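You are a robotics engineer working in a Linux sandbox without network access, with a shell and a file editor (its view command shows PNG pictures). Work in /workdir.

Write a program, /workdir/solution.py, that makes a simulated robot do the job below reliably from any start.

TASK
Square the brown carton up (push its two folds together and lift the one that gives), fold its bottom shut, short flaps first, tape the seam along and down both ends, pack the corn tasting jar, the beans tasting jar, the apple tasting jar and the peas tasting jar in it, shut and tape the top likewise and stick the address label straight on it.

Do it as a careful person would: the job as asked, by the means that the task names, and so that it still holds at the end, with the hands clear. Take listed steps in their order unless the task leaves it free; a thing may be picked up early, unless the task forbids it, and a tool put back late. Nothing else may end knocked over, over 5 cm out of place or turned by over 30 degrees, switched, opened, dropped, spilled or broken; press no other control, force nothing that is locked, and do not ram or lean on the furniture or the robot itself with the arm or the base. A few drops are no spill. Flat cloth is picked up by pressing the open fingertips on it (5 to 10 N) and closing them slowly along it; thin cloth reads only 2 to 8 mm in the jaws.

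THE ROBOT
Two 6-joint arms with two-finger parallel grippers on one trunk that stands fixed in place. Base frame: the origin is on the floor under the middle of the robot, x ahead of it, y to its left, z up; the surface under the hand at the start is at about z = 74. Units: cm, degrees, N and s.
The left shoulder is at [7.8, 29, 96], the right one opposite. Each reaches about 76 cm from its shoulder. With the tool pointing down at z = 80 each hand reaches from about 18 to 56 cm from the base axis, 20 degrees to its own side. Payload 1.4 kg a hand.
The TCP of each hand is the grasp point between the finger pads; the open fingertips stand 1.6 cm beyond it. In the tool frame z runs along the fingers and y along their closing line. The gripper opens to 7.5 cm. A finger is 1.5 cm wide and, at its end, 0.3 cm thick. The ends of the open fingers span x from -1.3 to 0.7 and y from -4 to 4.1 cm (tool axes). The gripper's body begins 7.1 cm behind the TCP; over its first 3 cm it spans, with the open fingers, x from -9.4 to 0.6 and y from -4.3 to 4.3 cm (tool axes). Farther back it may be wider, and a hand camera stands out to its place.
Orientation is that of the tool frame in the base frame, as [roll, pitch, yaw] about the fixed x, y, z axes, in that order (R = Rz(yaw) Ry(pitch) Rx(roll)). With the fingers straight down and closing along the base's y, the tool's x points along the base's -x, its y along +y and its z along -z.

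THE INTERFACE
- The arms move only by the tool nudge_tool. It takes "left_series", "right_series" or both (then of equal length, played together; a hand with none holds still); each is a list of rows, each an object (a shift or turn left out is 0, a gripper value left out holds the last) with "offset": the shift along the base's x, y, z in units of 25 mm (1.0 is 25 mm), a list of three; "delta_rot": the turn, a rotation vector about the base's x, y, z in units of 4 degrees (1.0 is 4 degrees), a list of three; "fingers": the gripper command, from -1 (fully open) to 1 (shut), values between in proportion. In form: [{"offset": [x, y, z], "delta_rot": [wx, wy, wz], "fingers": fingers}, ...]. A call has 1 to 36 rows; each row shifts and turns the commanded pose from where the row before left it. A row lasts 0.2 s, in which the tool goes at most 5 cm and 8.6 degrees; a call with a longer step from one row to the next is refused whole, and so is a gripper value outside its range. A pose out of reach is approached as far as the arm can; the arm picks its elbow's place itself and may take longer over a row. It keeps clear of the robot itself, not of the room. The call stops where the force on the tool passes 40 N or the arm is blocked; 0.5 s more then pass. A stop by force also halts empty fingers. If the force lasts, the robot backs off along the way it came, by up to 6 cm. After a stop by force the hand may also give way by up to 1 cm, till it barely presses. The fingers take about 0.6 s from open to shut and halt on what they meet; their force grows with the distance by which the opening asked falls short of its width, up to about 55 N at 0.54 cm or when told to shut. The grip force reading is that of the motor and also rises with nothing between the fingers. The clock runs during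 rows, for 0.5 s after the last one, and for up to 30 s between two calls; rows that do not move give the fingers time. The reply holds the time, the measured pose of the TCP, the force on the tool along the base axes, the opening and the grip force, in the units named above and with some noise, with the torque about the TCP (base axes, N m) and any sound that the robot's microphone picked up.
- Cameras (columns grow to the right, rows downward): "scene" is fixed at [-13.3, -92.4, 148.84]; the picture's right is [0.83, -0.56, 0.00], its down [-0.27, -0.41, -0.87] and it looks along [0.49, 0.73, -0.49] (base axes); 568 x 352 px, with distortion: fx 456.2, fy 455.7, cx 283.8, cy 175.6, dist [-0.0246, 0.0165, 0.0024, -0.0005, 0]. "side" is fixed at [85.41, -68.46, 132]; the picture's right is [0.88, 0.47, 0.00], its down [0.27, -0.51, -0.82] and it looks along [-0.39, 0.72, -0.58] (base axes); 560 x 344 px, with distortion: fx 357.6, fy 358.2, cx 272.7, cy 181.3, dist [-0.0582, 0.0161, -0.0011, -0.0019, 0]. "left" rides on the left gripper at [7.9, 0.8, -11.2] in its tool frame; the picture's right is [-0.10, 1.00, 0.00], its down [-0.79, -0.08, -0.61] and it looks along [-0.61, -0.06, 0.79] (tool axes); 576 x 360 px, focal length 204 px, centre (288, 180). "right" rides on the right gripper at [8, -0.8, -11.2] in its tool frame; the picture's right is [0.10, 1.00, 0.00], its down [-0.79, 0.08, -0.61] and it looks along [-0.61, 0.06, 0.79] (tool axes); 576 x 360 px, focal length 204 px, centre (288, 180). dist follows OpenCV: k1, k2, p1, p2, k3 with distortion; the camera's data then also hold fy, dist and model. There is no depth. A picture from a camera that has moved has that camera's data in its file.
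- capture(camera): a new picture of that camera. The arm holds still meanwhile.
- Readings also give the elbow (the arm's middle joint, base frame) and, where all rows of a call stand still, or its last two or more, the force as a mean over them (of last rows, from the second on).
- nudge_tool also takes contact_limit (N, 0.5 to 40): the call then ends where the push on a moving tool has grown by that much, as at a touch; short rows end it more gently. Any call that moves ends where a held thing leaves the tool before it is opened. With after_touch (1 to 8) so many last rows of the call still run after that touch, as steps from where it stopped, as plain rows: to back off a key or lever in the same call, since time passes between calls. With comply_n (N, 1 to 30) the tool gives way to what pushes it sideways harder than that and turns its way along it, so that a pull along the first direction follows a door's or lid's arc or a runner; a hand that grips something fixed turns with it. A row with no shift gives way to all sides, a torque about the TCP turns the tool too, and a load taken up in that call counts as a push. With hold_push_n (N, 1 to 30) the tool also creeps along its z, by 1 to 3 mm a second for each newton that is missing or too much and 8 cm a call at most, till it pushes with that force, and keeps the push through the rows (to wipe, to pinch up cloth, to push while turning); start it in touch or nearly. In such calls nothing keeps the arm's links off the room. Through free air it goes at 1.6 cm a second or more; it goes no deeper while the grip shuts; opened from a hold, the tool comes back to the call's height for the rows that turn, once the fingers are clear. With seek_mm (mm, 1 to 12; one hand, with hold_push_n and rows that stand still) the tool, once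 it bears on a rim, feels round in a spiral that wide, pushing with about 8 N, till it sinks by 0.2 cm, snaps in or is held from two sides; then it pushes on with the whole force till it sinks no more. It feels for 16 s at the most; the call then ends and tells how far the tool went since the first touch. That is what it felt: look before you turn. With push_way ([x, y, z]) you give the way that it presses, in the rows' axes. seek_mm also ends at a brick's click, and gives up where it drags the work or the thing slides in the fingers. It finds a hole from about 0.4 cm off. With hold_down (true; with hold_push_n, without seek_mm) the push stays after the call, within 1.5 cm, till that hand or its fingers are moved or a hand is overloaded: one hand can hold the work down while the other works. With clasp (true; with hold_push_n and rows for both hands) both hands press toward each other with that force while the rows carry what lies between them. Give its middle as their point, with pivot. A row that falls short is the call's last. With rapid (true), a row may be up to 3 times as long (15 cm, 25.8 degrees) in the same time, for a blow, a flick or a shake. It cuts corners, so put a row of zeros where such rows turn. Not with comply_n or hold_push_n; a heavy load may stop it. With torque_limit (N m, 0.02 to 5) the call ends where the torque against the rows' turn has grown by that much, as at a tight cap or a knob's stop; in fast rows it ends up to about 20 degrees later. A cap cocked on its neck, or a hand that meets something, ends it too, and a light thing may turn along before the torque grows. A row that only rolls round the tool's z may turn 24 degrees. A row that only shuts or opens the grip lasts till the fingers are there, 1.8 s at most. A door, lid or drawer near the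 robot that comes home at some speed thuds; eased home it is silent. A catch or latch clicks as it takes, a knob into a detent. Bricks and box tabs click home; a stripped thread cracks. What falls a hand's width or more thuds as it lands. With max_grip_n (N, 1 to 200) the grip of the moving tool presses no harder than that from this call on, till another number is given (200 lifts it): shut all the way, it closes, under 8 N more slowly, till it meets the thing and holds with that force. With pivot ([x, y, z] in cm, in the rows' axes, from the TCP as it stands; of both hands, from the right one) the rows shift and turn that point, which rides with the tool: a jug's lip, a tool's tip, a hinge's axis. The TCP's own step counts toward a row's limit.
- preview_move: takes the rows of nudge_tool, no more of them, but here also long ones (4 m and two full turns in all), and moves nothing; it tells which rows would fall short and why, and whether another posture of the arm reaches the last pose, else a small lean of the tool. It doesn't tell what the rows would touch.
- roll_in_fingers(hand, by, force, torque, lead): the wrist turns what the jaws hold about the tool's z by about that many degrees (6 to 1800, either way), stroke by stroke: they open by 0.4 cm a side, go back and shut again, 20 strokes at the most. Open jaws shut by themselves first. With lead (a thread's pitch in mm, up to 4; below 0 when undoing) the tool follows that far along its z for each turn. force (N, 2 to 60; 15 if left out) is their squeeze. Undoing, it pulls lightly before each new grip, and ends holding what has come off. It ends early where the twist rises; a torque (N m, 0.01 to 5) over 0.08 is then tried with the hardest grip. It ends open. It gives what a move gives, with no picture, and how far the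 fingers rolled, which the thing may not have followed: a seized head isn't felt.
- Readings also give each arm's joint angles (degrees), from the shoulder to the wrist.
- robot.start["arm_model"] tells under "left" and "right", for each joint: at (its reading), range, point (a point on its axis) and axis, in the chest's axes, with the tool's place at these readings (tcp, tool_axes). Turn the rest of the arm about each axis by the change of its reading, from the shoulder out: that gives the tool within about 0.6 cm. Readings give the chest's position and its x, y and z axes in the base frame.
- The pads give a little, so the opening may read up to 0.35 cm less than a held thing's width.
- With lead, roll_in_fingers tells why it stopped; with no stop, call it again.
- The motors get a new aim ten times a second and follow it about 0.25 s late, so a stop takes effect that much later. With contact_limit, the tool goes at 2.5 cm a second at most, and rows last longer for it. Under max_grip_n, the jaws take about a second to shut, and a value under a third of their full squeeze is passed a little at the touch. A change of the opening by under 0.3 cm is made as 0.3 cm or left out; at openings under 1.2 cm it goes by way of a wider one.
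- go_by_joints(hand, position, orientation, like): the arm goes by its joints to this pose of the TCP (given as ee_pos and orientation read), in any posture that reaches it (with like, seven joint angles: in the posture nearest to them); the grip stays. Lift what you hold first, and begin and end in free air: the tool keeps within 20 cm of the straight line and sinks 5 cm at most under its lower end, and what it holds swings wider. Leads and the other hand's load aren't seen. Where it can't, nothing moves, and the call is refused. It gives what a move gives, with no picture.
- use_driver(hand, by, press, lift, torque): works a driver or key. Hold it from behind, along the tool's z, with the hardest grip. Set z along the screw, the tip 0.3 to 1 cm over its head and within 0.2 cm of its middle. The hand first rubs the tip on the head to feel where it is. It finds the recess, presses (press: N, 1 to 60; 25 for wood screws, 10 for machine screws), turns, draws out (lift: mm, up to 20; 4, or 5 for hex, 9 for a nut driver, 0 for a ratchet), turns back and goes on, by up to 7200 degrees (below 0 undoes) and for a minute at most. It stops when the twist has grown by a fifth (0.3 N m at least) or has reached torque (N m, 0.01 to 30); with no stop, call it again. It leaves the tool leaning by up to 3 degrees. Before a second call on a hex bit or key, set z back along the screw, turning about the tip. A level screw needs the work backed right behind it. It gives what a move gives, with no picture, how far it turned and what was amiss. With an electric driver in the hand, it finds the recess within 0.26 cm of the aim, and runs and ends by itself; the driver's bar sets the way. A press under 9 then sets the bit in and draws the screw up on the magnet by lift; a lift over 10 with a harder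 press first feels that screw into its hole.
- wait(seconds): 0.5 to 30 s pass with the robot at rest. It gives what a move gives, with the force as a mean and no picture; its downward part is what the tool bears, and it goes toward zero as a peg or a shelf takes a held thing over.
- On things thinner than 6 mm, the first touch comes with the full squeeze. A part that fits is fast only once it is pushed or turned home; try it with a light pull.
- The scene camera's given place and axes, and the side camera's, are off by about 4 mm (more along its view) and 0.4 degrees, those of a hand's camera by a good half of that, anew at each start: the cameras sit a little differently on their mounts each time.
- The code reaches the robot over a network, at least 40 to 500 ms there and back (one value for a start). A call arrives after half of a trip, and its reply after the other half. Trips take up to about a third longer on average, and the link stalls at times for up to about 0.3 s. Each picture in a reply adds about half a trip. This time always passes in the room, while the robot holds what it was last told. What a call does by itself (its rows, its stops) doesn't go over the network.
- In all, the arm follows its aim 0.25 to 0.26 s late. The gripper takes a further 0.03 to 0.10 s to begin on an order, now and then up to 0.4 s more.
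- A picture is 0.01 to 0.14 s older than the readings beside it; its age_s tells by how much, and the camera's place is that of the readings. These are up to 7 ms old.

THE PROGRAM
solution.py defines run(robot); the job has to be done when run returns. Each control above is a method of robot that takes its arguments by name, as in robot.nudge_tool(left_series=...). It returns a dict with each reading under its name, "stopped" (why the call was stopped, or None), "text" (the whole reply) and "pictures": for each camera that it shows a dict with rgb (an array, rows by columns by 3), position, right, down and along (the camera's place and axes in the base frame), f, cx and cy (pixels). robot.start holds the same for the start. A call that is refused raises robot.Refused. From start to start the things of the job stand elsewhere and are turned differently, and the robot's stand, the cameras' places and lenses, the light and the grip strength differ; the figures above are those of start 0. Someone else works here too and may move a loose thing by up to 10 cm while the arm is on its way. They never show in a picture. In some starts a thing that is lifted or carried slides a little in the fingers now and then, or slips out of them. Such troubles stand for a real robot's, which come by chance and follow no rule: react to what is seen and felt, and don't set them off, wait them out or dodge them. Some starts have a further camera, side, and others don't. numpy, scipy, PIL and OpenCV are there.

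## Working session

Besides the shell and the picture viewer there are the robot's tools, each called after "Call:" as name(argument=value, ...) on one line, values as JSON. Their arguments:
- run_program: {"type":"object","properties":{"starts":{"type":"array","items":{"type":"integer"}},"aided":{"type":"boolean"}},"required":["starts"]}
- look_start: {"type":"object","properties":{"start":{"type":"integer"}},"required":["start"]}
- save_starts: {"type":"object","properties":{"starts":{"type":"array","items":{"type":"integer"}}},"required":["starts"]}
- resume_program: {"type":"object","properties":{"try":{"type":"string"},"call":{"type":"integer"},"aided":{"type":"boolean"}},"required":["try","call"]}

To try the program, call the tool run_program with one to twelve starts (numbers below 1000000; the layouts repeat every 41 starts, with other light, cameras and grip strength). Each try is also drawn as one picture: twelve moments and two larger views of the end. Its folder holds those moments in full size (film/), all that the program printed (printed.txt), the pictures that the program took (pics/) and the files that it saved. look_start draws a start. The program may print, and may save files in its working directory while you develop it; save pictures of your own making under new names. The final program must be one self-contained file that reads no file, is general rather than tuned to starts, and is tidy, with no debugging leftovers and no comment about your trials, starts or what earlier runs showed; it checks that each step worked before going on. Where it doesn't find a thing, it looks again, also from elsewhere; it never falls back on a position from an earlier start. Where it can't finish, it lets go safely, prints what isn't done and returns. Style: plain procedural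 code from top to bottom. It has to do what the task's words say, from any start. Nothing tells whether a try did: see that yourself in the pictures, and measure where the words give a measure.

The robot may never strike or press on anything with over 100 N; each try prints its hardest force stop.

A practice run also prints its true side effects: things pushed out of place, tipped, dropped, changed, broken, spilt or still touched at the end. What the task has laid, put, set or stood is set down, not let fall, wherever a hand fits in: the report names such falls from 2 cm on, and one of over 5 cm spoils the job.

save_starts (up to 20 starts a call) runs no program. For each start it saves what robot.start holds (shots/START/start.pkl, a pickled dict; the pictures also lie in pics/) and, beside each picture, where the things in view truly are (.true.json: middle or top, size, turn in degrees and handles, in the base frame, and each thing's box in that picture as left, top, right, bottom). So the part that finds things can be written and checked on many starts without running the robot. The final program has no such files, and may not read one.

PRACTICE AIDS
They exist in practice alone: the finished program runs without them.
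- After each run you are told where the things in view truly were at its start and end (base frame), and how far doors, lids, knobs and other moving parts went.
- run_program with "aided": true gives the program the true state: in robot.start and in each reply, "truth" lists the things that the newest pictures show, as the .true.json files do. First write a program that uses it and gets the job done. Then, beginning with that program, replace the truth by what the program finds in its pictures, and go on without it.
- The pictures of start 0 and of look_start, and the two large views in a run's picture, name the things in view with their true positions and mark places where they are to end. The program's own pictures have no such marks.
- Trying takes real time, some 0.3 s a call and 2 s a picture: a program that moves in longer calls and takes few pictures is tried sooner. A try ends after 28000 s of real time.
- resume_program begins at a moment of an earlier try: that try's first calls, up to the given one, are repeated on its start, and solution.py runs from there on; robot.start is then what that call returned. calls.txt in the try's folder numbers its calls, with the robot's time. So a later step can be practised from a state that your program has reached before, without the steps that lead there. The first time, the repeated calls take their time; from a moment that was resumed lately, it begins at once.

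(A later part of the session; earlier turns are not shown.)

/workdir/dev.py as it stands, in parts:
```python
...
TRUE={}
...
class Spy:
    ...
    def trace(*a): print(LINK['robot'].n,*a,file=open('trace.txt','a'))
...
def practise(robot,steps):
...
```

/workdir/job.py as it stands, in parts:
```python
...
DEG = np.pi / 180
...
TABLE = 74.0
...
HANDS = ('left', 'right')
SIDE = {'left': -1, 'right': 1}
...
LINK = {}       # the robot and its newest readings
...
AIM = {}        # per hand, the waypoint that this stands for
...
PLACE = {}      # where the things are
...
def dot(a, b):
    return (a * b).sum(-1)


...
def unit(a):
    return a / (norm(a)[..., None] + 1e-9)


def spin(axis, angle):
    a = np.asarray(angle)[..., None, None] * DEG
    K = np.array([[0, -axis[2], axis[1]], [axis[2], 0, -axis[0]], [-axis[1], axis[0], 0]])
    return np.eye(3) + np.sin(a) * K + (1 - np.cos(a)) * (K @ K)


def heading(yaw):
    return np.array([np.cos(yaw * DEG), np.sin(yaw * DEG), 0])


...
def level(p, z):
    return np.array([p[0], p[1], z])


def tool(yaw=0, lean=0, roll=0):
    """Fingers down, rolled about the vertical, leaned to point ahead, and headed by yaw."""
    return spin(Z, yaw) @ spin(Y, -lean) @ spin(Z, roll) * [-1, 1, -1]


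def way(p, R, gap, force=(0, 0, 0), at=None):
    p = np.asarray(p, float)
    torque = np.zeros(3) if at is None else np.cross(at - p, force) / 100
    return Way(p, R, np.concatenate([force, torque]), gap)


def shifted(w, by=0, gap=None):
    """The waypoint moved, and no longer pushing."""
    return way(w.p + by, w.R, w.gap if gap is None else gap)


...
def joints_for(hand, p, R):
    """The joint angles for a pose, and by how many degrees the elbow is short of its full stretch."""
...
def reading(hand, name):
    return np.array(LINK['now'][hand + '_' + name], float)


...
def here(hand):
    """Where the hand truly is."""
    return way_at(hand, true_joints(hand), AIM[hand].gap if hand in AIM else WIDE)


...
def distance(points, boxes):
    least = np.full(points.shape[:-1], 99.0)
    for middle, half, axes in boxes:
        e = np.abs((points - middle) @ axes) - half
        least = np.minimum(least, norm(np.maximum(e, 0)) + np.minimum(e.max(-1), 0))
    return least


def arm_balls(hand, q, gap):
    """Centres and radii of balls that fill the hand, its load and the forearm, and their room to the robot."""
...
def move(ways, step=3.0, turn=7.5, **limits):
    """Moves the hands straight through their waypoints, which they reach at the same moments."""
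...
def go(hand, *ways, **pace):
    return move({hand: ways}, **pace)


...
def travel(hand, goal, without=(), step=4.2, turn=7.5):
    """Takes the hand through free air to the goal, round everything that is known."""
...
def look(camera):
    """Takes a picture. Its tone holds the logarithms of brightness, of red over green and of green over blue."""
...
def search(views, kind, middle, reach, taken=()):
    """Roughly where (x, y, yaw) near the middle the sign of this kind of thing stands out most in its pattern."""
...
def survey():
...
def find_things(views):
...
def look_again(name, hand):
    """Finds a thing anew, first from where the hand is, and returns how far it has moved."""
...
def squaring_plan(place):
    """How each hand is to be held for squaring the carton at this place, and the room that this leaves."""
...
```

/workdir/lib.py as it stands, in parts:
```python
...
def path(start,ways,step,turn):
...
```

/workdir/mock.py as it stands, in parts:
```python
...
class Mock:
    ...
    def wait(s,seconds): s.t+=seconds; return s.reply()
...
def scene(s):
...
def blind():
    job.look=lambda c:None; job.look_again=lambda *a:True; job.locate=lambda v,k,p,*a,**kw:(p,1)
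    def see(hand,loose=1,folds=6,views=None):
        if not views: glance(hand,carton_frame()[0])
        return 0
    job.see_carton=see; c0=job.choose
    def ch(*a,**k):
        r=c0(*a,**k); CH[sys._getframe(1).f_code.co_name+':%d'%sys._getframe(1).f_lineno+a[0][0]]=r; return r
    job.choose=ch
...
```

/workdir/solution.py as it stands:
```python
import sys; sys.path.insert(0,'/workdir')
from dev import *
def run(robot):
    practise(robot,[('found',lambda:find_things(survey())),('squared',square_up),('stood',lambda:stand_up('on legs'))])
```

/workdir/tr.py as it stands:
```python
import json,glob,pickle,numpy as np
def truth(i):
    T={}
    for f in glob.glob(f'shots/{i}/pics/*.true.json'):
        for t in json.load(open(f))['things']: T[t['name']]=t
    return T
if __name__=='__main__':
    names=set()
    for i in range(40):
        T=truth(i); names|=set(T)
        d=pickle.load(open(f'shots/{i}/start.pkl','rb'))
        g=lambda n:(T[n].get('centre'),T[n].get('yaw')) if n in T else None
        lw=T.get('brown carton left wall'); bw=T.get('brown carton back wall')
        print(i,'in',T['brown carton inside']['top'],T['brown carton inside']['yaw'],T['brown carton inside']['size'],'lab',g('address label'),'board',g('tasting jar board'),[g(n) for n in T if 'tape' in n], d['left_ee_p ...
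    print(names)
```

```bash
cd /workdir && python3 -c "
from tr import truth
T=truth(0)
for k,t in T.items():
    if 'carton' in k and 'flap' not in k: print(k,{a:b for a,b in t.items() if a not in('name','box')})
print({a:b for a,b in [t for k,t in T.items() if 'flap' in k][0].items() if a!='box'})
"; cat runs/008*/solution.py | head -50
```

```text
brown carton inside {'top': [49.9, -12.7, 81.1], 'size': [17.8, 12.3], 'yaw': -87.0}
brown carton left wall {'centre': [53.8, -9.7, 74.8], 'moves': 'turns', 'axis': [-1.0, -0.04, 0.0], 'pivot': [54.1, -16.5, 74.9], 'now': 2.0, 'shut_open': [90.0, 0.0]}
brown carton back wall {'centre': [54.5, -26.0, 75.0], 'moves': 'turns', 'axis': [-1.0, -0.04, 0.0], 'pivot': [54.9, -35.5, 74.8], 'now': 178.0, 'shut_open': [90.0, 0.0]}
brown carton right wall {'centre': [54.6, -28.8, 74.4], 'moves': 'turns', 'axis': [-1.0, -0.04, 0.0], 'pivot': [54.3, -22.0, 74.3], 'now': 2.0, 'shut_open': [90.0, 0.0]}
{'name': 'brown carton left bottom flap', 'centre': [46.2, -10.1, 74.8], 'handles': [[43.7, -12.3, 74.9]], 'moves': 'turns', 'axis': [0.04, -1.0, 0.03], 'pivot': [49.6, -9.9, 74.8], 'now': 0.0, 'shut_open': [90.0, 0.0]}
import sys; sys.path.insert(0,'/workdir')
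from lib import *
def run(robot):
    init(robot)
    T=cstate('start','scene')
    i=T['inside']; a=i['yaw']*D
    ex=np.array([np.cos(a),np.sin(a),0]); ey=np.array([-ex[1],ex[0],0]); Z=np.array([0,0,1.])
    C=np.array([*i['top'][:2],74])+4*ey
    A=C-9.5*ex; B=C+9.5*ex; E=B+13.5*ex
    RL=tool(i['yaw'],20,90); RR=tool(i['yaw']+180,25,-90)
    both([(A-3*ex+[0,0,14],RL),(A-3*ex+[0,0,4],RL)],[(E+3*ex+[0,0,14],RR),(E+3*ex+[0,0,4],RR)],f={'left':1,'right':1})
    for h in ('left','right'):
        touch(h,[0,0,-4],4); show('table',h)
    rel('left',ex*2.4-0.1*Z,step=0.5); print(brief('left'),brief('right')); cap('left'); cap('right')
    rel('right',0.15*Z)
    touch('right',-ex*5,6); show('E','right'); cstate('pinch','scene')
    for k in range(2):
        rel('right',-ex*0.5,step=0.3); print(brief('left'),brief('right')); cstate('pressed')
    p0=S['cmd']['right'][0]; l0=S['cmd']['left'][0]
    for a0,a1 in [(0,4),(4,10),(10,30),(30,60),(60,90),(90,110)]:
        ts=np.linspace(a0,a1,8)[1:]
        both([(l0,tool(i['yaw'],20+max(0,t-60)*0.4,90)) for t in ts],[(p0+13.5*((np.cos(t*D)-1)*ex+np.array([0,0,np.sin(t*D)])),None) for t in ts])
        print(brief('left'),brief('right')); cstate('a%d'%a1,'scene')
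    rel('right',ex*10,step=1); cstate('released','scene')
    robot.wait(seconds=10); cstate('later','scene')
```

```bash
cd /workdir && sed -n '53,58p' runs/069_start0/calls.txt | cut -c1-300; ls runs/069_start0/film | head -20; cat mont.py | head -20; grep -n "def pressing" -A14 lib.py
```

```text
53 83.3 s nudge_tool
54 87.5 s nudge_tool
55 95.5 s nudge_tool
56 98.6 s nudge_tool
57 100.5 s nudge_tool
58 103.2 s nudge_tool
00_0s.png
01_15s.png
02_32s.png
03_47s.png
04_59s.png
05_75s.png
06_95s.png
07_111s.png
08_121s.png
09_129s.png
10_148s.png
11_159s.png
import sys,cv2,numpy as np,os
# mont.py out cols scale files...
out=sys.argv[1]; cols=int(sys.argv[2]); s=float(sys.argv[3])
ims=[]
for f in sys.argv[4:]:
    im=cv2.imread(f)
    if im is None: continue
    im=cv2.resize(im,None,fx=s,fy=s,interpolation=cv2.INTER_AREA if s<1 else cv2.INTER_CUBIC)
    cv2.putText(im,'/'.join(f.split('/')[-3:])[-34:],(3,12),cv2.FONT_HERSHEY_SIMPLEX,0.42,(0,255,0),1)
    ims.append(im)
H=max(i.shape[0] for i in ims); W=max(i.shape[1] for i in ims)
rows=(len(ims)+cols-1)//cols
M=np.zeros((rows*H,cols*W,3),np.uint8)
for k,i in enumerate(ims):
    M[(k//cols)*H:(k//cols)*H+i.shape[0],(k%cols)*W:(k%cols)*W+i.shape[1]]=i
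cv2.imwrite(out,M)
```

View /workdir/runs/069_start0/film/06_95s.png

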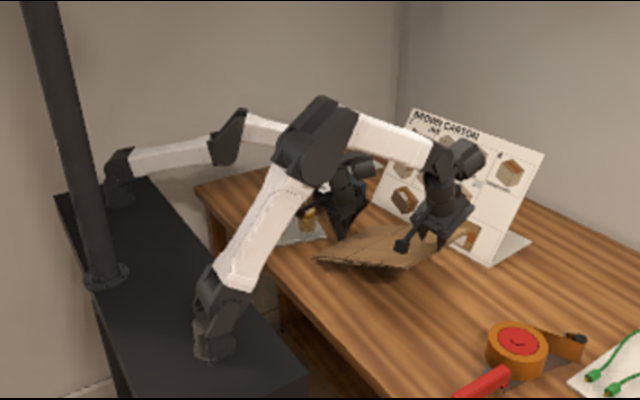

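```bash
cd /workdir && sed -i 's/job.look_again=lambda \*a:True/job.look_again=lambda *a:0/' mock.py && cat > solution.py <<'EOF'
import sys; sys.path.insert(0,'/workdir')
from dev import *
def show(tag):
    look('scene'); T=TRUE
    print(tag,*['%s tip%s F%s'%(h[0],(here(h).p+here(h).R@[-0.3,0 if h=='left' else -2,1.6]).round(2),reading(h,'force').round().astype(int)) for h in HANDS],'s',180-T['back wall']['now'],T['back wall']['pivot'])
def test():
    place=PLACE['flat carton']; grips,_=squaring_plan(place); ex=heading(place[2]); foot=level(place,TABLE); print(grips)
    def at(angle,F,extra=0.03):
        rise = 13.5 * (np.cos(angle * DEG) * ex + np.sin(angle * DEG) * Z); d=unit(19*ex+rise)
        R = spin(ex, grips['left'][0]) @ tool(place[2], np.interp(angle,[20,50],[4,25]), 90)
        tip=foot-16.9*ex+abs(R[2,0])*Z+extra*F*ex
        L=way(tip-R@[-0.3,0,1.6],R,0,F*dot(d,ex)*ex-4*Z)
        R = spin(ex, grips['right'][0]) @ tool(place[2] + 180, 25, -90)
        tip=foot+rise+2.85*ex+(abs(R[2,0])-0.15)*Z-extra*F*d
        return {'left':[L],'right':[way(tip-R@[-0.3,-2,1.6],R,4,-F*d)]}
    w=at(1.5,0)
    for h in ('right','left'): travel(h,shifted(w[h][0],1.5*SIDE[h]*ex+5*Z))
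    move({h:[shifted(AIM[h],-4.7*Z)] for h in HANDS},step=1.2)
    move({h:[w[h][0]._replace(p=w[h][0].p+0.7*SIDE[h]*ex)] for h in HANDS},step=0.4); show('down')
    for a,F in [(1.5,0),(2,6),(8,6),(14,6),(14,10),(14,14),(14,18),(14,22),(14,26),(14,30)]:
        move(at(a,F),step=0.5,turn=2); show('%d %d'%(a,F))
        if TRUE['back wall']['now']<172: break
    for a,F in [(20,14),(30,10),(45,7),(60,5),(75,5)]:
        move(at(a,F),step=0.5,turn=2); show('%d %d'%(a,F))
def run(robot): practise(robot,[('found',lambda:find_things(survey())),('x',test)])
EOF
```

```text
(no output)
```

Call:
resume_program(try="068_start0", call=46, aided=true)

```text
start 0: the program ran to its end; ended at 76 s after 2 calls; force stops 0; side effects: none; picture: runs/070_start0/film.png
truly, at the start (base frame, cm): corn tasting jar middle [47.7, 7.6, 77.9], turned 75.0 degrees; brown carton inside top [49.9, -12.7, 81.1], turned -87.0 degrees; beans tasting jar middle [50.0, 16.2, 77.9], turned 75.0 degrees; apple tasting jar middle [39.4, 9.8, 77.9], turned 75.0 degrees; peas tasting jar middle [41.7, 18.5, 77.9], turned 75.0 degrees; address label middle [60.7, 15.8, 81.5], turned -85.0 degrees; brown carton left bottom flap middle [46.2, -10.1, 74.8], turned to 0.0 degrees (shut 90.0, open 0.0); brown carton front bottom flap middle [45.9, -12.9, 74.2], turned to 0.0 degrees (shut 90.0, open 0.0); tasting jar board middle [44.7, 13.0, 74.4], turned 75.0 degrees; brown carton left wall middle [53.8, -9.7, 74.8], turned to 2.0 degrees (shut 90.0, open 0.0); brown carton back bottom flap middle [46.5, -26.3, 75.0], turned to 0.0 degrees (shut 90.0, open 0.0); brown carton right bottom flap middle [47.0, -29.1, 74.4], turned to -0.0 degrees (shut 90.0, open 0.0);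 brown carton back wall middle [54.5, -26.0, 75.0], turned to 178.0 degrees (shut 90.0, open 0.0); brown carton left top flap middle [61.4, -9.4, 74.8], turned to 0.0 degrees (shut 90.0, open 0.0); brown carton right wall middle [54.6, -28.8, 74.4], turned to 2.0 degrees (shut 90.0, open 0.0); brown carton front top flap middle [61.9, -12.2, 74.2], turned to 0.0 degrees (shut 90.0, open 0.0)
truly, at the end (base frame, cm): brown carton middle [53.9, -12.5, 74.2], turned -87.0 degrees; corn tasting jar middle [47.7, 7.6, 77.9], turned 75.0 degrees; brown carton inside top [49.9, -12.7, 81.1], turned -87.0 degrees; beans tasting jar middle [50.0, 16.2, 77.9], turned 75.0 degrees; apple tasting jar middle [39.4, 9.8, 77.9], turned 75.0 degrees; peas tasting jar middle [41.7, 18.5, 77.9], turned 75.0 degrees; address label middle [60.7, 15.8, 81.5], turned -85.0 degrees; tasting jar board middle [44.7, 13.0, 74.4], turned 75.0 degrees; brown carton right bottom flap middle [47.0, -29.1, 74.4], turned to -0.0 degrees (shut 90.0, open 0.0); brown carton back bottom flap middle [46.5, -26.3, 75.0], turned to 0.0 degrees (shut 90.0, open 0.0); brown carton right wall middle [54.6, -28.8, 74.4], turned to 2.0 degrees (shut 90.0, open 0.0); red tape gun middle [52.7, -54.3, 76.9], turned -1.0 degrees; brown carton back wall middle [54.5, -26.0, 75.0], turned to 178.0 degrees (shut 90.0, open 0.0); brown carton front bottom flap middle [45.9, -12.9, 74.2], turned to 0.0 degrees (shut 90.0, open 0.0); label feeder middle [64.0, 16.1, 77.7], turned -85.0 degrees; black hose plug middle [64.4, 29.9, 75.6], turned -37.0 degrees
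truly, parts that move: brown carton left bottom flap turns from 90 (shut) to 0 (open) degrees: 0 at the start, 0 to 0 on the way, 0 at the end; brown carton front bottom flap turns from 90 (shut) to 0 (open) degrees: 0 at the start, 0 to 0 on the way, 0 at the end; brown carton left wall turns from 90 (shut) to 0 (open) degrees: 2 at the start, 2 to 2 on the way, 2 at the end; brown carton back bottom flap turns from 90 (shut) to 0 (open) degrees: 0 at the start, 0 to 0 on the way, 0 at the end; brown carton right bottom flap turns from 90 (shut) to 0 (open) degrees: -0 at the start, -0 to -0 on the way, -0 at the end; brown carton back wall turns from 90 (shut) to 0 (open) degrees: 178 at the start, 178 to 178 on the way, 178 at the end; brown carton left top flap turns from 90 (shut) to 0 (open) degrees: 0 at the start, 0 to 0 on the way, 0 at the end; brown carton right wall turns from 90 (shut) to 0 (open) degrees: 2 at the start, 2 to 2 on the way, 2 at the end
FAILED x n46 KeyError('work') [('squaring_plan', 1087), ('standing_plan', 1105), ('choose', 277), ('<lambda>', 1105), ('standing_ways', 1093)]
```

```bash
cd /workdir && sed -i "s/    place=PLACE\['flat carton'\]; grips/    PLACE['work']=work_place(); place=PLACE['flat carton']; grips/" solution.py && python3 -c "
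from mock import *
blind(); scene(0); import solution; solution.look=lambda c:0; TRUE['back wall']={'now':178,'pivot':0}; solution.test()" | tail -3
```

```text
{'left': (12, 25), 'right': (24, 25)}Traceback (most recent call last):
  File "<string>", line 3, in <module>
    blind(); scene(0); import solution; solution.look=lambda c:0; TRUE['back wall']={'now':178,'pivot':0}; solution.test()
                                                                                                           ~~~~~~~~~~~~~^^
  File "/workdir/solution.py", line 17, in test
    for h in ('right','left'): travel(h,shifted(w[h][0],1.5*SIDE[h]*ex+5*Z))
                               ~~~~~~^^^^^^^^^^^^^^^^^^^^^^^^^^^^^^^^^^^^^^^
  File "/workdir/job.py", line 405, in travel
    need(commanded(hand, goal)[2] > -1, 'a place is out of the %s hand\'s reach' % hand)
    ~~~~^^^^^^^^^^^^^^^^^^^^^^^^^^^^^^^^^^^^^^^^^^^^^^^^^^^^^^^^^^^^^^^^^^^^^^^^^^^^^^^^
  File "/workdir/job.py", line 288, in need
    raise RuntimeError(trouble)
RuntimeError: a place is out of the left hand's reach
```

Call:
resume_program(try="068_start0", call=46, aided=true)

```text
start 0: the program ran to its end; ended at 78 s after 3 calls; force stops 0; side effects: none; picture: runs/071_start0/film.png
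truly, at the start (base frame, cm): corn tasting jar middle [47.7, 7.6, 77.9], turned 75.0 degrees; brown carton inside top [49.9, -12.7, 81.1], turned -87.0 degrees; beans tasting jar middle [50.0, 16.2, 77.9], turned 75.0 degrees; apple tasting jar middle [39.4, 9.8, 77.9], turned 75.0 degrees; peas tasting jar middle [41.7, 18.5, 77.9], turned 75.0 degrees; address label middle [60.7, 15.8, 81.5], turned -85.0 degrees; brown carton left bottom flap middle [46.2, -10.1, 74.8], turned to 0.0 degrees (shut 90.0, open 0.0); brown carton front bottom flap middle [45.9, -12.9, 74.2], turned to 0.0 degrees (shut 90.0, open 0.0); tasting jar board middle [44.7, 13.0, 74.4], turned 75.0 degrees; brown carton left wall middle [53.8, -9.7, 74.8], turned to 2.0 degrees (shut 90.0, open 0.0); brown carton back bottom flap middle [46.5, -26.3, 75.0], turned to 0.0 degrees (shut 90.0, open 0.0); brown carton right bottom flap middle [47.0, -29.1, 74.4], turned to -0.0 degrees (shut 90.0, open 0.0); brown carton back wall middle [54.5, -26.0, 75.0], turned to 178.0 degrees (shut 90.0, open 0.0); brown carton left top flap middle [61.4, -9.4, 74.8], turned to 0.0 degrees (shut 90.0, open 0.0); brown carton right wall middle [54.6, -28.8, 74.4], turned to 2.0 degrees (shut 90.0, open 0.0); brown carton front top flap middle [61.9, -12.2, 74.2], turned to 0.0 degrees (shut 90.0, open 0.0)
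truly, at the end (base frame, cm): brown carton middle [53.9, -12.5, 74.2], turned -87.0 degrees; corn tasting jar middle [47.7, 7.6, 77.9], turned 75.0 degrees; brown carton inside top [49.9, -12.7, 81.1], turned -87.0 degrees; beans tasting jar middle [50.0, 16.2, 77.9], turned 75.0 degrees; apple tasting jar middle [39.4, 9.8, 77.9], turned 75.0 degrees; peas tasting jar middle [41.7, 18.5, 77.9], turned 75.0 degrees; address label middle [60.7, 15.8, 81.5], turned -85.0 degrees; brown carton right wall middle [54.6, -28.8, 74.4], turned to 2.0 degrees (shut 90.0, open 0.0); brown carton back wall middle [54.5, -26.0, 75.0], turned to 178.0 degrees (shut 90.0, open 0.0); brown carton right bottom flap middle [47.0, -29.1, 74.4], turned to -0.0 degrees (shut 90.0, open 0.0); brown carton right top flap middle [62.2, -28.4, 74.4], turned to -0.0 degrees (shut 90.0, open 0.0); brown carton back bottom flap middle [46.5, -26.3, 75.0], turned to 0.0 degrees (shut 90.0, open 0.0); brown carton back top flap middle [62.5, -25.6, 75.0], turned to 0.0 degrees (shut 90.0, open 0.0); red tape gun middle [52.7, -54.3, 76.9], turned -1.0 degrees; brown carton front bottom flap middle [45.9, -12.9, 74.2], turned to 0.0 degrees (shut 90.0, open 0.0); brown carton front top flap middle [61.9, -12.2, 74.2], turned to 0.0 degrees (shut 90.0, open 0.0)
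truly, parts that move: brown carton left bottom flap turns from 90 (shut) to 0 (open) degrees: 0 at the start, 0 to 0 on the way, 0 at the end; brown carton front bottom flap turns from 90 (shut) to 0 (open) degrees: 0 at the start, 0 to 0 on the way, 0 at the end; brown carton left wall turns from 90 (shut) to 0 (open) degrees: 2 at the start, 2 to 2 on the way, 2 at the end; brown carton back bottom flap turns from 90 (shut) to 0 (open) degrees: 0 at the start, 0 to 0 on the way, 0 at the end; brown carton right bottom flap turns from 90 (shut) to 0 (open) degrees: -0 at the start, -0 to -0 on the way, -0 at the end; brown carton back wall turns from 90 (shut) to 0 (open) degrees: 178 at the start, 178 to 178 on the way, 178 at the end; brown carton left top flap turns from 90 (shut) to 0 (open) degrees: 0 at the start, 0 to 0 on the way, 0 at the end; brown carton right wall turns from 90 (shut) to 0 (open) degrees: 2 at the start, 2 to 2 on the way, 2 at the end
{'left': (12, 12), 'right': (24, 25)}
FAILED x n47 RuntimeError("a place is out of the left hand's reach") [('travel', 405), ('need', 288)]
```

```bash
cd /workdir && sed -i "s/spin(ex, grips\['left'\]\[0\])/spin(ex, 22)/" solution.py && python3 -c "
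from mock import *
blind(); scene(0); import solution; solution.look=lambda c:0; TRUE['back wall']={'now':178,'pivot':0}; solution.test()" | tail -3
```

```text
45 7 l tip[52.98 -4.06 74.5 ] F[0 0 0] r tip[ 54.12 -29.73  83.65] F[0 0 0] s 2 0
60 5 l tip[52.87 -3.26 74.15] F[0 0 0] r tip[ 54.19 -27.59  85.75] F[0 0 0] s 2 0
75 5 l tip[52.86 -3.19 74.12] F[0 0 0] r tip[ 54.02 -24.48  87.02] F[0 0 0] s 2 0
```

Call:
resume_program(try="068_start0", call=46, aided=true)

```text
start 0: the program ran to its end; ended at 114 s after 36 calls; force stops 0; side effects: gift right is still touched; gift left is still touched; picture: runs/072_start0/film.png
truly, at the start (base frame, cm): corn tasting jar middle [47.7, 7.6, 77.9], turned 75.0 degrees; brown carton inside top [49.9, -12.7, 81.1], turned -87.0 degrees; beans tasting jar middle [50.0, 16.2, 77.9], turned 75.0 degrees; apple tasting jar middle [39.4, 9.8, 77.9], turned 75.0 degrees; peas tasting jar middle [41.7, 18.5, 77.9], turned 75.0 degrees; address label middle [60.7, 15.8, 81.5], turned -85.0 degrees; brown carton left bottom flap middle [46.2, -10.1, 74.8], turned to 0.0 degrees (shut 90.0, open 0.0); brown carton front bottom flap middle [45.9, -12.9, 74.2], turned to 0.0 degrees (shut 90.0, open 0.0); tasting jar board middle [44.7, 13.0, 74.4], turned 75.0 degrees; brown carton left wall middle [53.8, -9.7, 74.8], turned to 2.0 degrees (shut 90.0, open 0.0); brown carton back bottom flap middle [46.5, -26.3, 75.0], turned to 0.0 degrees (shut 90.0, open 0.0); brown carton right bottom flap middle [47.0, -29.1, 74.4], turned to -0.0 degrees (shut 90.0, open 0.0); brown carton back wall middle [54.5, -26.0, 75.0], turned to 178.0 degrees (shut 90.0, open 0.0); brown carton left top flap middle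 [61.4, -9.4, 74.8], turned to 0.0 degrees (shut 90.0, open 0.0); brown carton right wall middle [54.6, -28.8, 74.4], turned to 2.0 degrees (shut 90.0, open 0.0); brown carton front top flap middle [61.9, -12.2, 74.2], turned to 0.0 degrees (shut 90.0, open 0.0)
truly, at the end (base frame, cm): brown carton middle [54.5, -10.0, 77.8], turned -84.0 degrees; corn tasting jar middle [47.7, 7.6, 77.9], turned 75.0 degrees; brown carton inside top [50.3, -7.8, 84.2], turned -84.0 degrees; beans tasting jar middle [50.0, 16.2, 77.9], turned 75.0 degrees; apple tasting jar middle [39.4, 9.8, 77.9], turned 75.0 degrees; peas tasting jar middle [41.7, 18.5, 77.9], turned 75.0 degrees; address label middle [60.7, 15.8, 81.5], turned -85.0 degrees; brown carton right wall middle [56.1, -24.8, 84.3], turned to 2.5 degrees (shut 90.0, open 0.0); brown carton left wall middle [54.2, -7.2, 77.4], turned to 2.5 degrees (shut 90.0, open 0.0); brown carton back wall middle [55.8, -22.0, 83.9], turned to 177.6 degrees (shut 90.0, open 0.0); brown carton right bottom flap middle [48.5, -25.6, 84.3], turned to -0.0 degrees (shut 90.0, open 0.0); brown carton left bottom flap middle [46.7, -8.0, 77.4], turned to 0.0 degrees (shut 90.0, open 0.0); brown carton left top flap middle [61.8, -6.4, 77.4], turned to 0.0 degrees (shut 90.0, open 0.0); brown carton right top flap middle [63.6, -24.0, 84.3], turned to -0.0 degrees (shut 90.0, open 0.0); brown carton back bottom flap middle [47.8, -22.9, 83.9], turned to 0.0 degrees (shut 90.0, open 0.0); brown carton front bottom flap middle [46.6, -10.8, 77.8], turned to -0.0 degrees (shut 90.0, open 0.0)
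truly, parts that move: brown carton left bottom flap turns from 90 (shut) to 0 (open) degrees: 0 at the start, 0 to 0 on the way, 0 at the end; brown carton front bottom flap turns from 90 (shut) to 0 (open) degrees: 0 at the start, 0 to 0 on the way, -0 at the end; brown carton left wall turns from 90 (shut) to 0 (open) degrees: 2 at the start, 2 to 2.5 on the way, 2.5 at the end; brown carton back bottom flap turns from 90 (shut) to 0 (open) degrees: 0 at the start, 0 to 0 on the way, 0 at the end; brown carton right bottom flap turns from 90 (shut) to 0 (open) degrees: -0 at the start, -0 to -0 on the way, -0 at the end; brown carton back wall turns from 90 (shut) to 0 (open) degrees: 178 at the start, 177.5 to 178 on the way, 177.6 at the end; brown carton left top flap turns from 90 (shut) to 0 (open) degrees: 0 at the start, 0 to 0 on the way, 0 at the end; brown carton right wall turns from 90 (shut) to 0 (open) degrees: 2 at the start, 2 to 2.5 on the way, 2.5 at the end
{'left': (12, 12), 'right': (24, 25)}
down l tip[52.76 -1.33 73.88] F[-4  2  1] r tip[ 54.97 -36.18  74.64] F[1 0 0] s 2.0 [54.9, -35.5, 74.8]
1 0 l tip[52.76 -1.47 73.91] F[-2  1  1] r tip[ 54.94 -35.44  74.59] F[1 0 0] s 2.0 [54.9, -35.5, 74.8]
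2 6 l tip[52.79 -2.46 73.97] F[2 3 3] r tip[ 54.82 -35.    74.72] F[ 0 -4  0] s 2.0 [54.8, -35.2, 74.9]
8 6 l tip[52.79 -2.44 73.95] F[2 3 2] r tip[ 54.83 -35.    75.9 ] F[ 1 -4  0] s 2.0 [54.8, -35.2, 76.1]
14 6 l tip[52.79 -2.41 73.95] F[3 3 3] r tip[ 54.84 -34.85  77.29] F[ 0 -5 -2] s 2.0 [54.8, -35.0, 77.5]
14 10 l tip[52.65 -2.37 73.98] F[2 6 2] r tip[ 55.02 -34.89  77.35] F[ 2 -8  0] s 2.0999999999999943 [55.0, -35.1, 77.5]
14 14 l tip[52.48 -2.29 73.98] F[2 7 1] r tip[ 55.19 -34.91  77.23] F[  2 -10   0] s 2.0999999999999943 [55.2, -35.0, 77.5]
14 18 l tip[52.18 -2.25 73.95] F[-2 14 -1] r tip[ 55.33 -34.87  77.15] F[  2 -14   1] s 2.1999999999999886 [55.3, -35.0, 77.4]
14 22 l tip[52.15 -2.15 73.93] F[-3 20 -1] r tip[ 55.48 -34.95  77.07] F[  4 -19   0] s 2.1999999999999886 [55.4, -35.0, 77.2]
14 26 l tip[52.03 -2.02 73.98] F[-3 20 -2] r tip[ 55.63 -34.9   77.06] F[  1 -20   2] s 2.3000000000000114 [55.6, -35.0, 77.3]
14 30 l tip[51.75 -1.94 73.98] F[-2 23  0] r tip[ 55.76 -34.96  76.76] F[  3 -25   1] s 2.3000000000000114 [55.6, -35.0, 77.0]
20 14 l tip[52.41 -2.36 74.06] F[4 7 0] r tip[ 55.02 -35.    78.3 ] F[ -1 -10   1] s 2.5 [55.0, -35.0, 78.6]
30 10 l tip[52.49 -2.47 73.95] F[2 5 3] r tip[ 55.07 -34.58  80.36] F[-2 -8  2] s 2.5 [55.0, -34.6, 80.6]
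45 7 l tip[52.59 -2.2  73.91] F[-4  7  2] r tip[ 55.39 -33.56  83.19] F[ 1 -9  2] s 2.5 [55.2, -33.6, 83.3]
60 5 l tip[52.7  -1.96 73.95] F[-2  5  6] r tip[ 56.03 -32.43  85.65] F[  3 -14   5] s 2.5 [55.9, -32.5, 85.7]
75 5 l tip[53.35 -0.96 73.89] F[ 0 10  9] r tip[ 56.86 -30.85  87.21] F[  0 -16   6] s 2.4000000000000057 [56.7, -30.8, 87.3]
== x n82 t113
```

```bash
cd /workdir && ls runs/008_start13/pics runs/069_start0/pics | head -40; cat crop.py
```

```text
runs/069_start0/pics:
061_right.json
061_right.png
062_scene.json
062_scene.png
063_side.json
063_side.png
078_right.json
078_right.png
079_scene.json
079_scene.png
080_side.json
080_side.png
084_right.json
084_right.png
085_scene.json
085_scene.png
086_side.json
086_side.png
100_right.json
100_right.png
101_scene.json
101_scene.png
102_side.json
102_side.png
104_right.json
104_right.png
# crop.py out cols scale cx cy cz halfpx files... : crops round a base-frame point
import sys,cv2,numpy as np,json
out=sys.argv[1]; cols=int(sys.argv[2]); s=float(sys.argv[3]); P=np.array(list(map(float,sys.argv[4:7]))); hw=int(sys.argv[7]); ims=[]
for f in sys.argv[8:]:
    im=cv2.imread(f); j=json.load(open(f[:-4]+'.json')); d=P-j['position']
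    u=int(j['cx']+j['f']*(d@j['right'])/(d@j['along'])); v=int(j['cy']+j['f']*(d@j['down'])/(d@j['along']))
    im=cv2.copyMakeBorder(im,400,400,400,400,cv2.BORDER_CONSTANT)[400+v-int(hw*.8):400+v+int(hw*.8),400+u-hw:400+u+hw]
    im=cv2.resize(im,None,fx=s,fy=s,interpolation=cv2.INTER_CUBIC); cv2.putText(im,f.split('/')[-1][:-4],(3,12),0,0.45,(0,255,0),1); ims.append(im)
while len(ims)%cols: ims.append(ims[0]*0)
cv2.imwrite(out,np.vstack([np.hstack(ims[i:i+cols]) for i in range(0,len(ims),cols)]))ls: cannot access 'runs/008_start13/pics': No such file or directory
```

```bash
cd /workdir && cat > solution.py <<'EOF'
import sys; sys.path.insert(0,'/workdir')
from dev import *
def ang():
    look('scene'); return round(180-TRUE['back wall']['now'],1)
def test():
    for la,ha,lb,hb in [(35,0,35,0.85),(35,0,4,0.45),(35,0,25,0.25),(20,0,35,0.85),(4,0,35,0.85),(50,0,35,0.85),(35,0,35,0.65),(35,0,35,1.05),(4,0,4,0.45)]:
        look_again('flat carton','right') if AIM['right'].p[2]<88 else 0
        place=PLACE['flat carton']; ex=heading(place[2]); foot=level(place,TABLE)
        def at(angle,F,extra=0.02):
            rise = 13.5 * (np.cos(angle * DEG) * ex + np.sin(angle * DEG) * Z); d=unit(19*ex+rise)
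            R = tool(place[2], la, 90); e=np.array([-0.3,0.3*np.sign(R[:,1]@ex),1.6]); E['left']=e
            L=way(foot-16.25*ex+0.6*np.sin(la*DEG)*Z+extra*F*ex-R@e,R,0,F*dot(d,ex)*ex-3*Z)
            R = tool(place[2] + 180, lb, -90); e=np.array([-0.3,-0.3*np.sign(R[:,1]@ex),1.6]); E['right']=e
            return {'left':[L],'right':[way(foot+rise+2.75*ex+(hb-0.47)*Z-extra*F*d-R@e,R,0,-F*d)]}
        E={}; w=at(2,0)
        for h in ('right','left'): travel(h,shifted(w[h][0],1.5*SIDE[h]*ex+5*Z))
        move({h:[shifted(AIM[h],-4.7*Z),w[h][0]._replace(p=w[h][0].p+0.7*SIDE[h]*ex)] for h in HANDS},step=0.8)
        o=[ang()]; move(at(2,8),step=0.5,turn=2); z=[(here(h).p+here(h).R@E[h])[2]-74 for h in HANDS]
        move(at(2,20),step=0.5,turn=2); o.append(ang())
        move(at(9,20),step=0.5,turn=2); o.append(ang()); f=[reading(h,'force')[1] for h in HANDS]
        LINK['now']=LINK['robot'].wait(seconds=6); o.append(ang()); z2=[(here(h).p+here(h).R@E[h])[2]-74 for h in HANDS]+[TRUE['back wall']['pivot'][2]-74]
        move(at(2,2),step=0.8); move({h:[shifted(w[h][0],1.5*SIDE[h]*ex+0.5*Z),shifted(w[h][0],2.5*SIDE[h]*ex+7*Z)] for h in HANDS}); o.append(ang())
        print(la,lb,hb,'z',np.round(z,2),np.round(z2,2),'F',np.round(f),*o)
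        if o[-1]>2.1:
            up=AIM['right']; t=way(foot+3*ex+2.6*Z,up.R,0); go('right',shifted(t,6*Z),way(t.p,t.R,0,-10*Z),shifted(t,6*Z),up)
def run(robot): practise(robot,[('found',lambda:find_things(survey())),('x',test)])
EOF
python3 -c "
from mock import *
blind(); scene(9); print(PLACE['flat carton']); import solution; solution.look=lambda c:0; solution.look_again=job.look_again; TRUE['back wall']={'now':177,'pivot':[0,0,0]}; solution.test()" 2>&1| tail -12
```

```text
[  36.4   -15.13 -117.  ]
35 35 0.85 z [0.57 1.61] [  1.82   4.38 -74.  ] F [0. 0.] 3 3 3 3 3
35 4 0.45 z [0.57 0.73] [  1.82   3.08 -74.  ] F [0. 0.] 3 3 3 3 3
35 25 0.25 z [0.57 0.91] [  1.82   3.61 -74.  ] F [0. 0.] 3 3 3 3 3
20 35 0.85 z [0.36 1.61] [  1.42   4.38 -74.  ] F [0. 0.] 3 3 3 3 3
4 35 0.85 z [-0.07  1.61] [  0.57   4.38 -74.  ] F [0. 0.] 3 3 3 3 3
50 35 0.85 z [0.56 1.61] [  1.78   4.38 -74.  ] F [0. 0.] 3 3 3 3 3
35 35 0.65 z [0.57 1.41] [  1.82   4.18 -74.  ] F [0. 0.] 3 3 3 3 3
35 35 1.05 z [0.57 1.81] [  1.82   4.58 -74.  ] F [0. 0.] 3 3 3 3 3
4 4 0.45 z [-0.07  0.73] [  0.57   3.08 -74.  ] F [0. 0.] 3 3 3 3 3
```

```bash
cd /workdir && sed -i 's/p=w\[h\]\[0\].p+0.7\*SIDE\[h\]\*ex)\]/p=w[h][0].p+0.7*SIDE[h]*ex),w[h][0]._replace(p=w[h][0].p-0.3*SIDE[h]*ex)]/' solution.py && python3 -c "
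from mock import *
blind(); scene(9); import solution; solution.look=lambda c:0; solution.look_again=job.look_again; TRUE['back wall']={'now':177,'pivot':[0,0,0]}; solution.test()" 2>&1| tail -1
```

```text
4 4 0.45 z [-0.07  0.73] [  0.57   3.08 -74.  ] F [0. 0.] 3 3 3 3 3
```

Call:
resume_program(try="068_start9", call=46, aided=true)

```text
start 9: the program ran to its end; ended at 115 s after 32 calls; force stops 0; side effects: gift is still touched; gift back is still touched; picture: runs/073_start9/film.png
truly, at the start (base frame, cm): corn tasting jar middle [33.4, 30.4, 77.9], turned -100.0 degrees; brown carton inside top [35.9, -7.3, 81.1], turned -117.0 degrees; beans tasting jar middle [31.9, 21.5, 77.9], turned -100.0 degrees; apple tasting jar middle [41.9, 28.9, 77.9], turned -100.0 degrees; peas tasting jar middle [40.4, 20.1, 77.9], turned -100.0 degrees; address label middle [51.4, 14.8, 81.5], turned -93.0 degrees; brown carton left bottom flap middle [33.9, -3.1, 74.8], turned to 0.0 degrees (shut 90.0, open 0.0); brown carton front bottom flap middle [32.3, -5.4, 74.2], turned to 0.0 degrees (shut 90.0, open 0.0); brown carton left wall middle [40.7, -6.6, 74.8], turned to 2.0 degrees (shut 90.0, open 0.0); brown carton back bottom flap middle [26.1, -17.4, 75.0], turned to 0.0 degrees (shut 90.0, open 0.0); brown carton right bottom flap middle [25.2, -20.1, 74.4], turned to -0.0 degrees (shut 90.0, open 0.0); brown carton back wall middle [33.3, -21.1, 75.0], turned to 178.0 degrees (shut 90.0, open 0.0); tasting jar board middle [36.9, 25.2, 74.4], turned -100.0 degrees; brown carton left top flap middle [47.4, -10.1, 74.8], turned to 0.0 degrees (shut 90.0, open 0.0); brown carton front top flap middle [46.5, -12.7, 74.2], turned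 to 0.0 degrees (shut 90.0, open 0.0); brown carton right wall middle [32.0, -23.6, 74.4], turned to 2.0 degrees (shut 90.0, open 0.0)
truly, at the end (base frame, cm): corn tasting jar middle [33.4, 30.4, 77.9], turned -100.0 degrees; brown carton inside top [35.8, -7.4, 81.1], turned -117.0 degrees; beans tasting jar middle [31.9, 21.5, 77.9], turned -100.0 degrees; apple tasting jar middle [41.9, 28.9, 77.9], turned -100.0 degrees; peas tasting jar middle [40.4, 20.1, 77.9], turned -100.0 degrees; address label middle [51.4, 14.8, 81.5], turned -93.0 degrees; brown carton right wall middle [31.9, -23.7, 74.4], turned to 2.0 degrees (shut 90.0, open 0.0); brown carton left wall middle [40.6, -6.8, 74.8], turned to 2.0 degrees (shut 90.0, open 0.0); brown carton back wall middle [33.2, -21.2, 75.0], turned to 178.0 degrees (shut 90.0, open 0.0); brown carton right bottom flap middle [25.1, -20.2, 74.4], turned to -0.0 degrees (shut 90.0, open 0.0); brown carton right top flap middle [38.7, -27.1, 74.4], turned to 0.0 degrees (shut 90.0, open 0.0); brown carton left top flap middle [47.4, -10.2, 74.8], turned to 0.0 degrees (shut 90.0, open 0.0); brown carton left bottom flap middle [33.8, -3.3, 74.8], turned to 0.0 degrees (shut 90.0, open 0.0); brown carton back bottom flap middle [26.0, -17.5, 75.0], turned to 0.0 degrees (shut 90.0, open 0.0); brown carton back top flap middle [40.3, -24.9, 75.0], turned to 0.0 degrees (shut 90.0, open 0.0); brown carton front top flap middle [46.5, -12.9, 74.2], turned to 0.1 degrees (shut 90.0, open 0.0)
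truly, parts that move: brown carton left bottom flap turns from 90 (shut) to 0 (open) degrees: 0 at the start, 0 to 0 on the way, 0 at the end; brown carton front bottom flap turns from 90 (shut) to 0 (open) degrees: 0 at the start, 0 to 0 on the way, 0 at the end; brown carton left wall turns from 90 (shut) to 0 (open) degrees: 2 at the start, 2 to 2 on the way, 2 at the end; brown carton back bottom flap turns from 90 (shut) to 0 (open) degrees: 0 at the start, 0 to 0 on the way, 0 at the end; brown carton right bottom flap turns from 90 (shut) to 0 (open) degrees: -0 at the start, -0 to -0 on the way, -0 at the end; brown carton back wall turns from 90 (shut) to 0 (open) degrees: 178 at the start, 178 to 178 on the way, 178 at the end; brown carton left top flap turns from 90 (shut) to 0 (open) degrees: 0 at the start, 0 to 0 on the way, 0 at the end; brown carton front top flap turns from 90 (shut) to 0 (open) degrees: 0 at the start, 0 to 0.1 on the way, 0.1 at the end
  NOTE 49 right: row 3 (row 3: the arm would meet the robot's body; short by 0.4 cm and 0.0 degrees)
  NOTE 51 right: row 1 (row 1: the arm would meet the robot's body; short by 0.5 cm and 1.0 degrees)
  NOTE 52 right: row 1 (row 1: the arm would meet the robot's body; short by 0.5 cm and 1.0 degrees)
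  NOTE 54 right: row 1 (row 1: the arm would meet the robot's body; short by 0.4 cm and 1.0 degrees)
  NOTE 58 right: row 1 (row 1: the arm would meet the robot's body; short by 0.5 cm and 0.0 degrees)
  NOTE 59 right: row 1 (row 1: the arm would meet the robot's body; short by 2.7 cm and 0.0 degrees)
35 35 0.85 z [3.75 3.97] [3.7  3.97 0.8 ] F [0. 0.] 2.0 2.0 2.0 2.0 2.0
FAILED x n76 RuntimeError("a place is out of the left hand's reach") [('move', 341), ('send', 60), ('send', 307), ('need', 288)]
```

```bash
cd /workdir && sed -n 1,8p runs/073_start9/trace.txt | cut -c1-220; python3 -c "
from mock import *
scene(9); import re
for l in open('runs/073_start9/trace.txt').read().split('\n')[2:9]:
    m=re.search(r'r tip\[(.*?)\]',l)
    if m:
        t=np.array(m.group(1).split(),float); R=tool(63,35,-90); q=joints_for('right',t-1.6*R[:,2],R)[0]; c,r,o=arm_balls('right',q,0); d=distance(c,BODY)-r; print(q.round(),o,d.min(),d.argmin(),c[d.argmin()])
"; grep -h "would meet the robot's body" runs/*/printed.txt | wc -l
```

```text
47 travel r tip[ 27.7 -30.8  79.8] d[-0.1  0.1  0.1] F[ 0 -1  1] T[-0.   0.   0.1] w0.0
48 travel l tip[43.8  1.3 79.1] d[-0.4  0.2 -0.1] F[-3  1  1] T[ 0. -0. -0.] w0.0
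49 test l tip[44.2  1.3 77.7] d[0.8 1.8 3.5] F[-3  2  0] T[0. 0. 0.] w0.0 r tip[ 27.7 -30.9  77.8] d[0. 0. 0.] F[-1  0  0] T[ 0.  0. -0.] w0.0
51 test l tip[44.4  1.4 77.6] d[1.  1.8 3.4] F[ 3  0 -1] T[ 0. -0.  0.] w0.0 r tip[ 27.7 -30.9  77.8] d[0. 0. 0.] F[1 0 1] T[-0.  0.  0.] w0.0
52 test l tip[44.6  1.7 77.5] d[1.2 2.3 3.4] F[-3  1  1] T[ 0. -0.  0.] w0.0 r tip[ 27.7 -30.9  77.8] d[0. 0. 0.] F[ 0  2 -1] T[ 0.  0. -0.] w0.0
54 test l tip[44.6  1.7 77.5] d[1.3 2.3 3.4] F[-2  0  0] T[0. 0. 0.] w0.0 r tip[ 27.7 -30.9  77.8] d[0. 0. 0.] F[0 0 0] T[-0. -0. -0.] w0.0
58 test l tip[44.6  1.4 77.4] d[1.1 1.7 3.3] F[-3  0  1] T[-0.  0. -0.] w0.0 r tip[ 27.7 -30.9  77.8] d[0. 0. 0.] F[1 0 1] T[-0. -0.  0.] w0.0
59 test l tip[44.9  2.9 76.9] d[ 0.3  0.9 -4.3] F[-1  1  0] T[-0. -0.  0.] w0.0 r tip[ 27.7 -30.9  77.8] d[0. 0. 0.] F[1 0 0] T[0. 0. 0.] w0.0
[-30.  19. 141.  23.  55.  -4.] 0.6591268614177062 0.6591268614177062 33 [ 17.33 -33.86  88.29]
[-30.  19. 141.  23.  55.  -4.] 0.6591268614177062 0.6591268614177062 33 [ 17.33 -33.86  88.29]
[-30.  19. 141.  23.  55.  -4.] 0.6591268614177062 0.6591268614177062 33 [ 17.33 -33.86  88.29]
[-30.  19. 141.  23.  55.  -4.] 0.6591268614177062 0.6591268614177062 33 [ 17.33 -33.86  88.29]
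[-30.  19. 141.  23.  55.  -4.] 0.6591268614177062 0.6591268614177062 33 [ 17.33 -33.86  88.29]
[-30.  19. 141.  23.  55.  -4.] 0.6591268614177062 0.6591268614177062 33 [ 17.33 -33.86  88.29]
13
```

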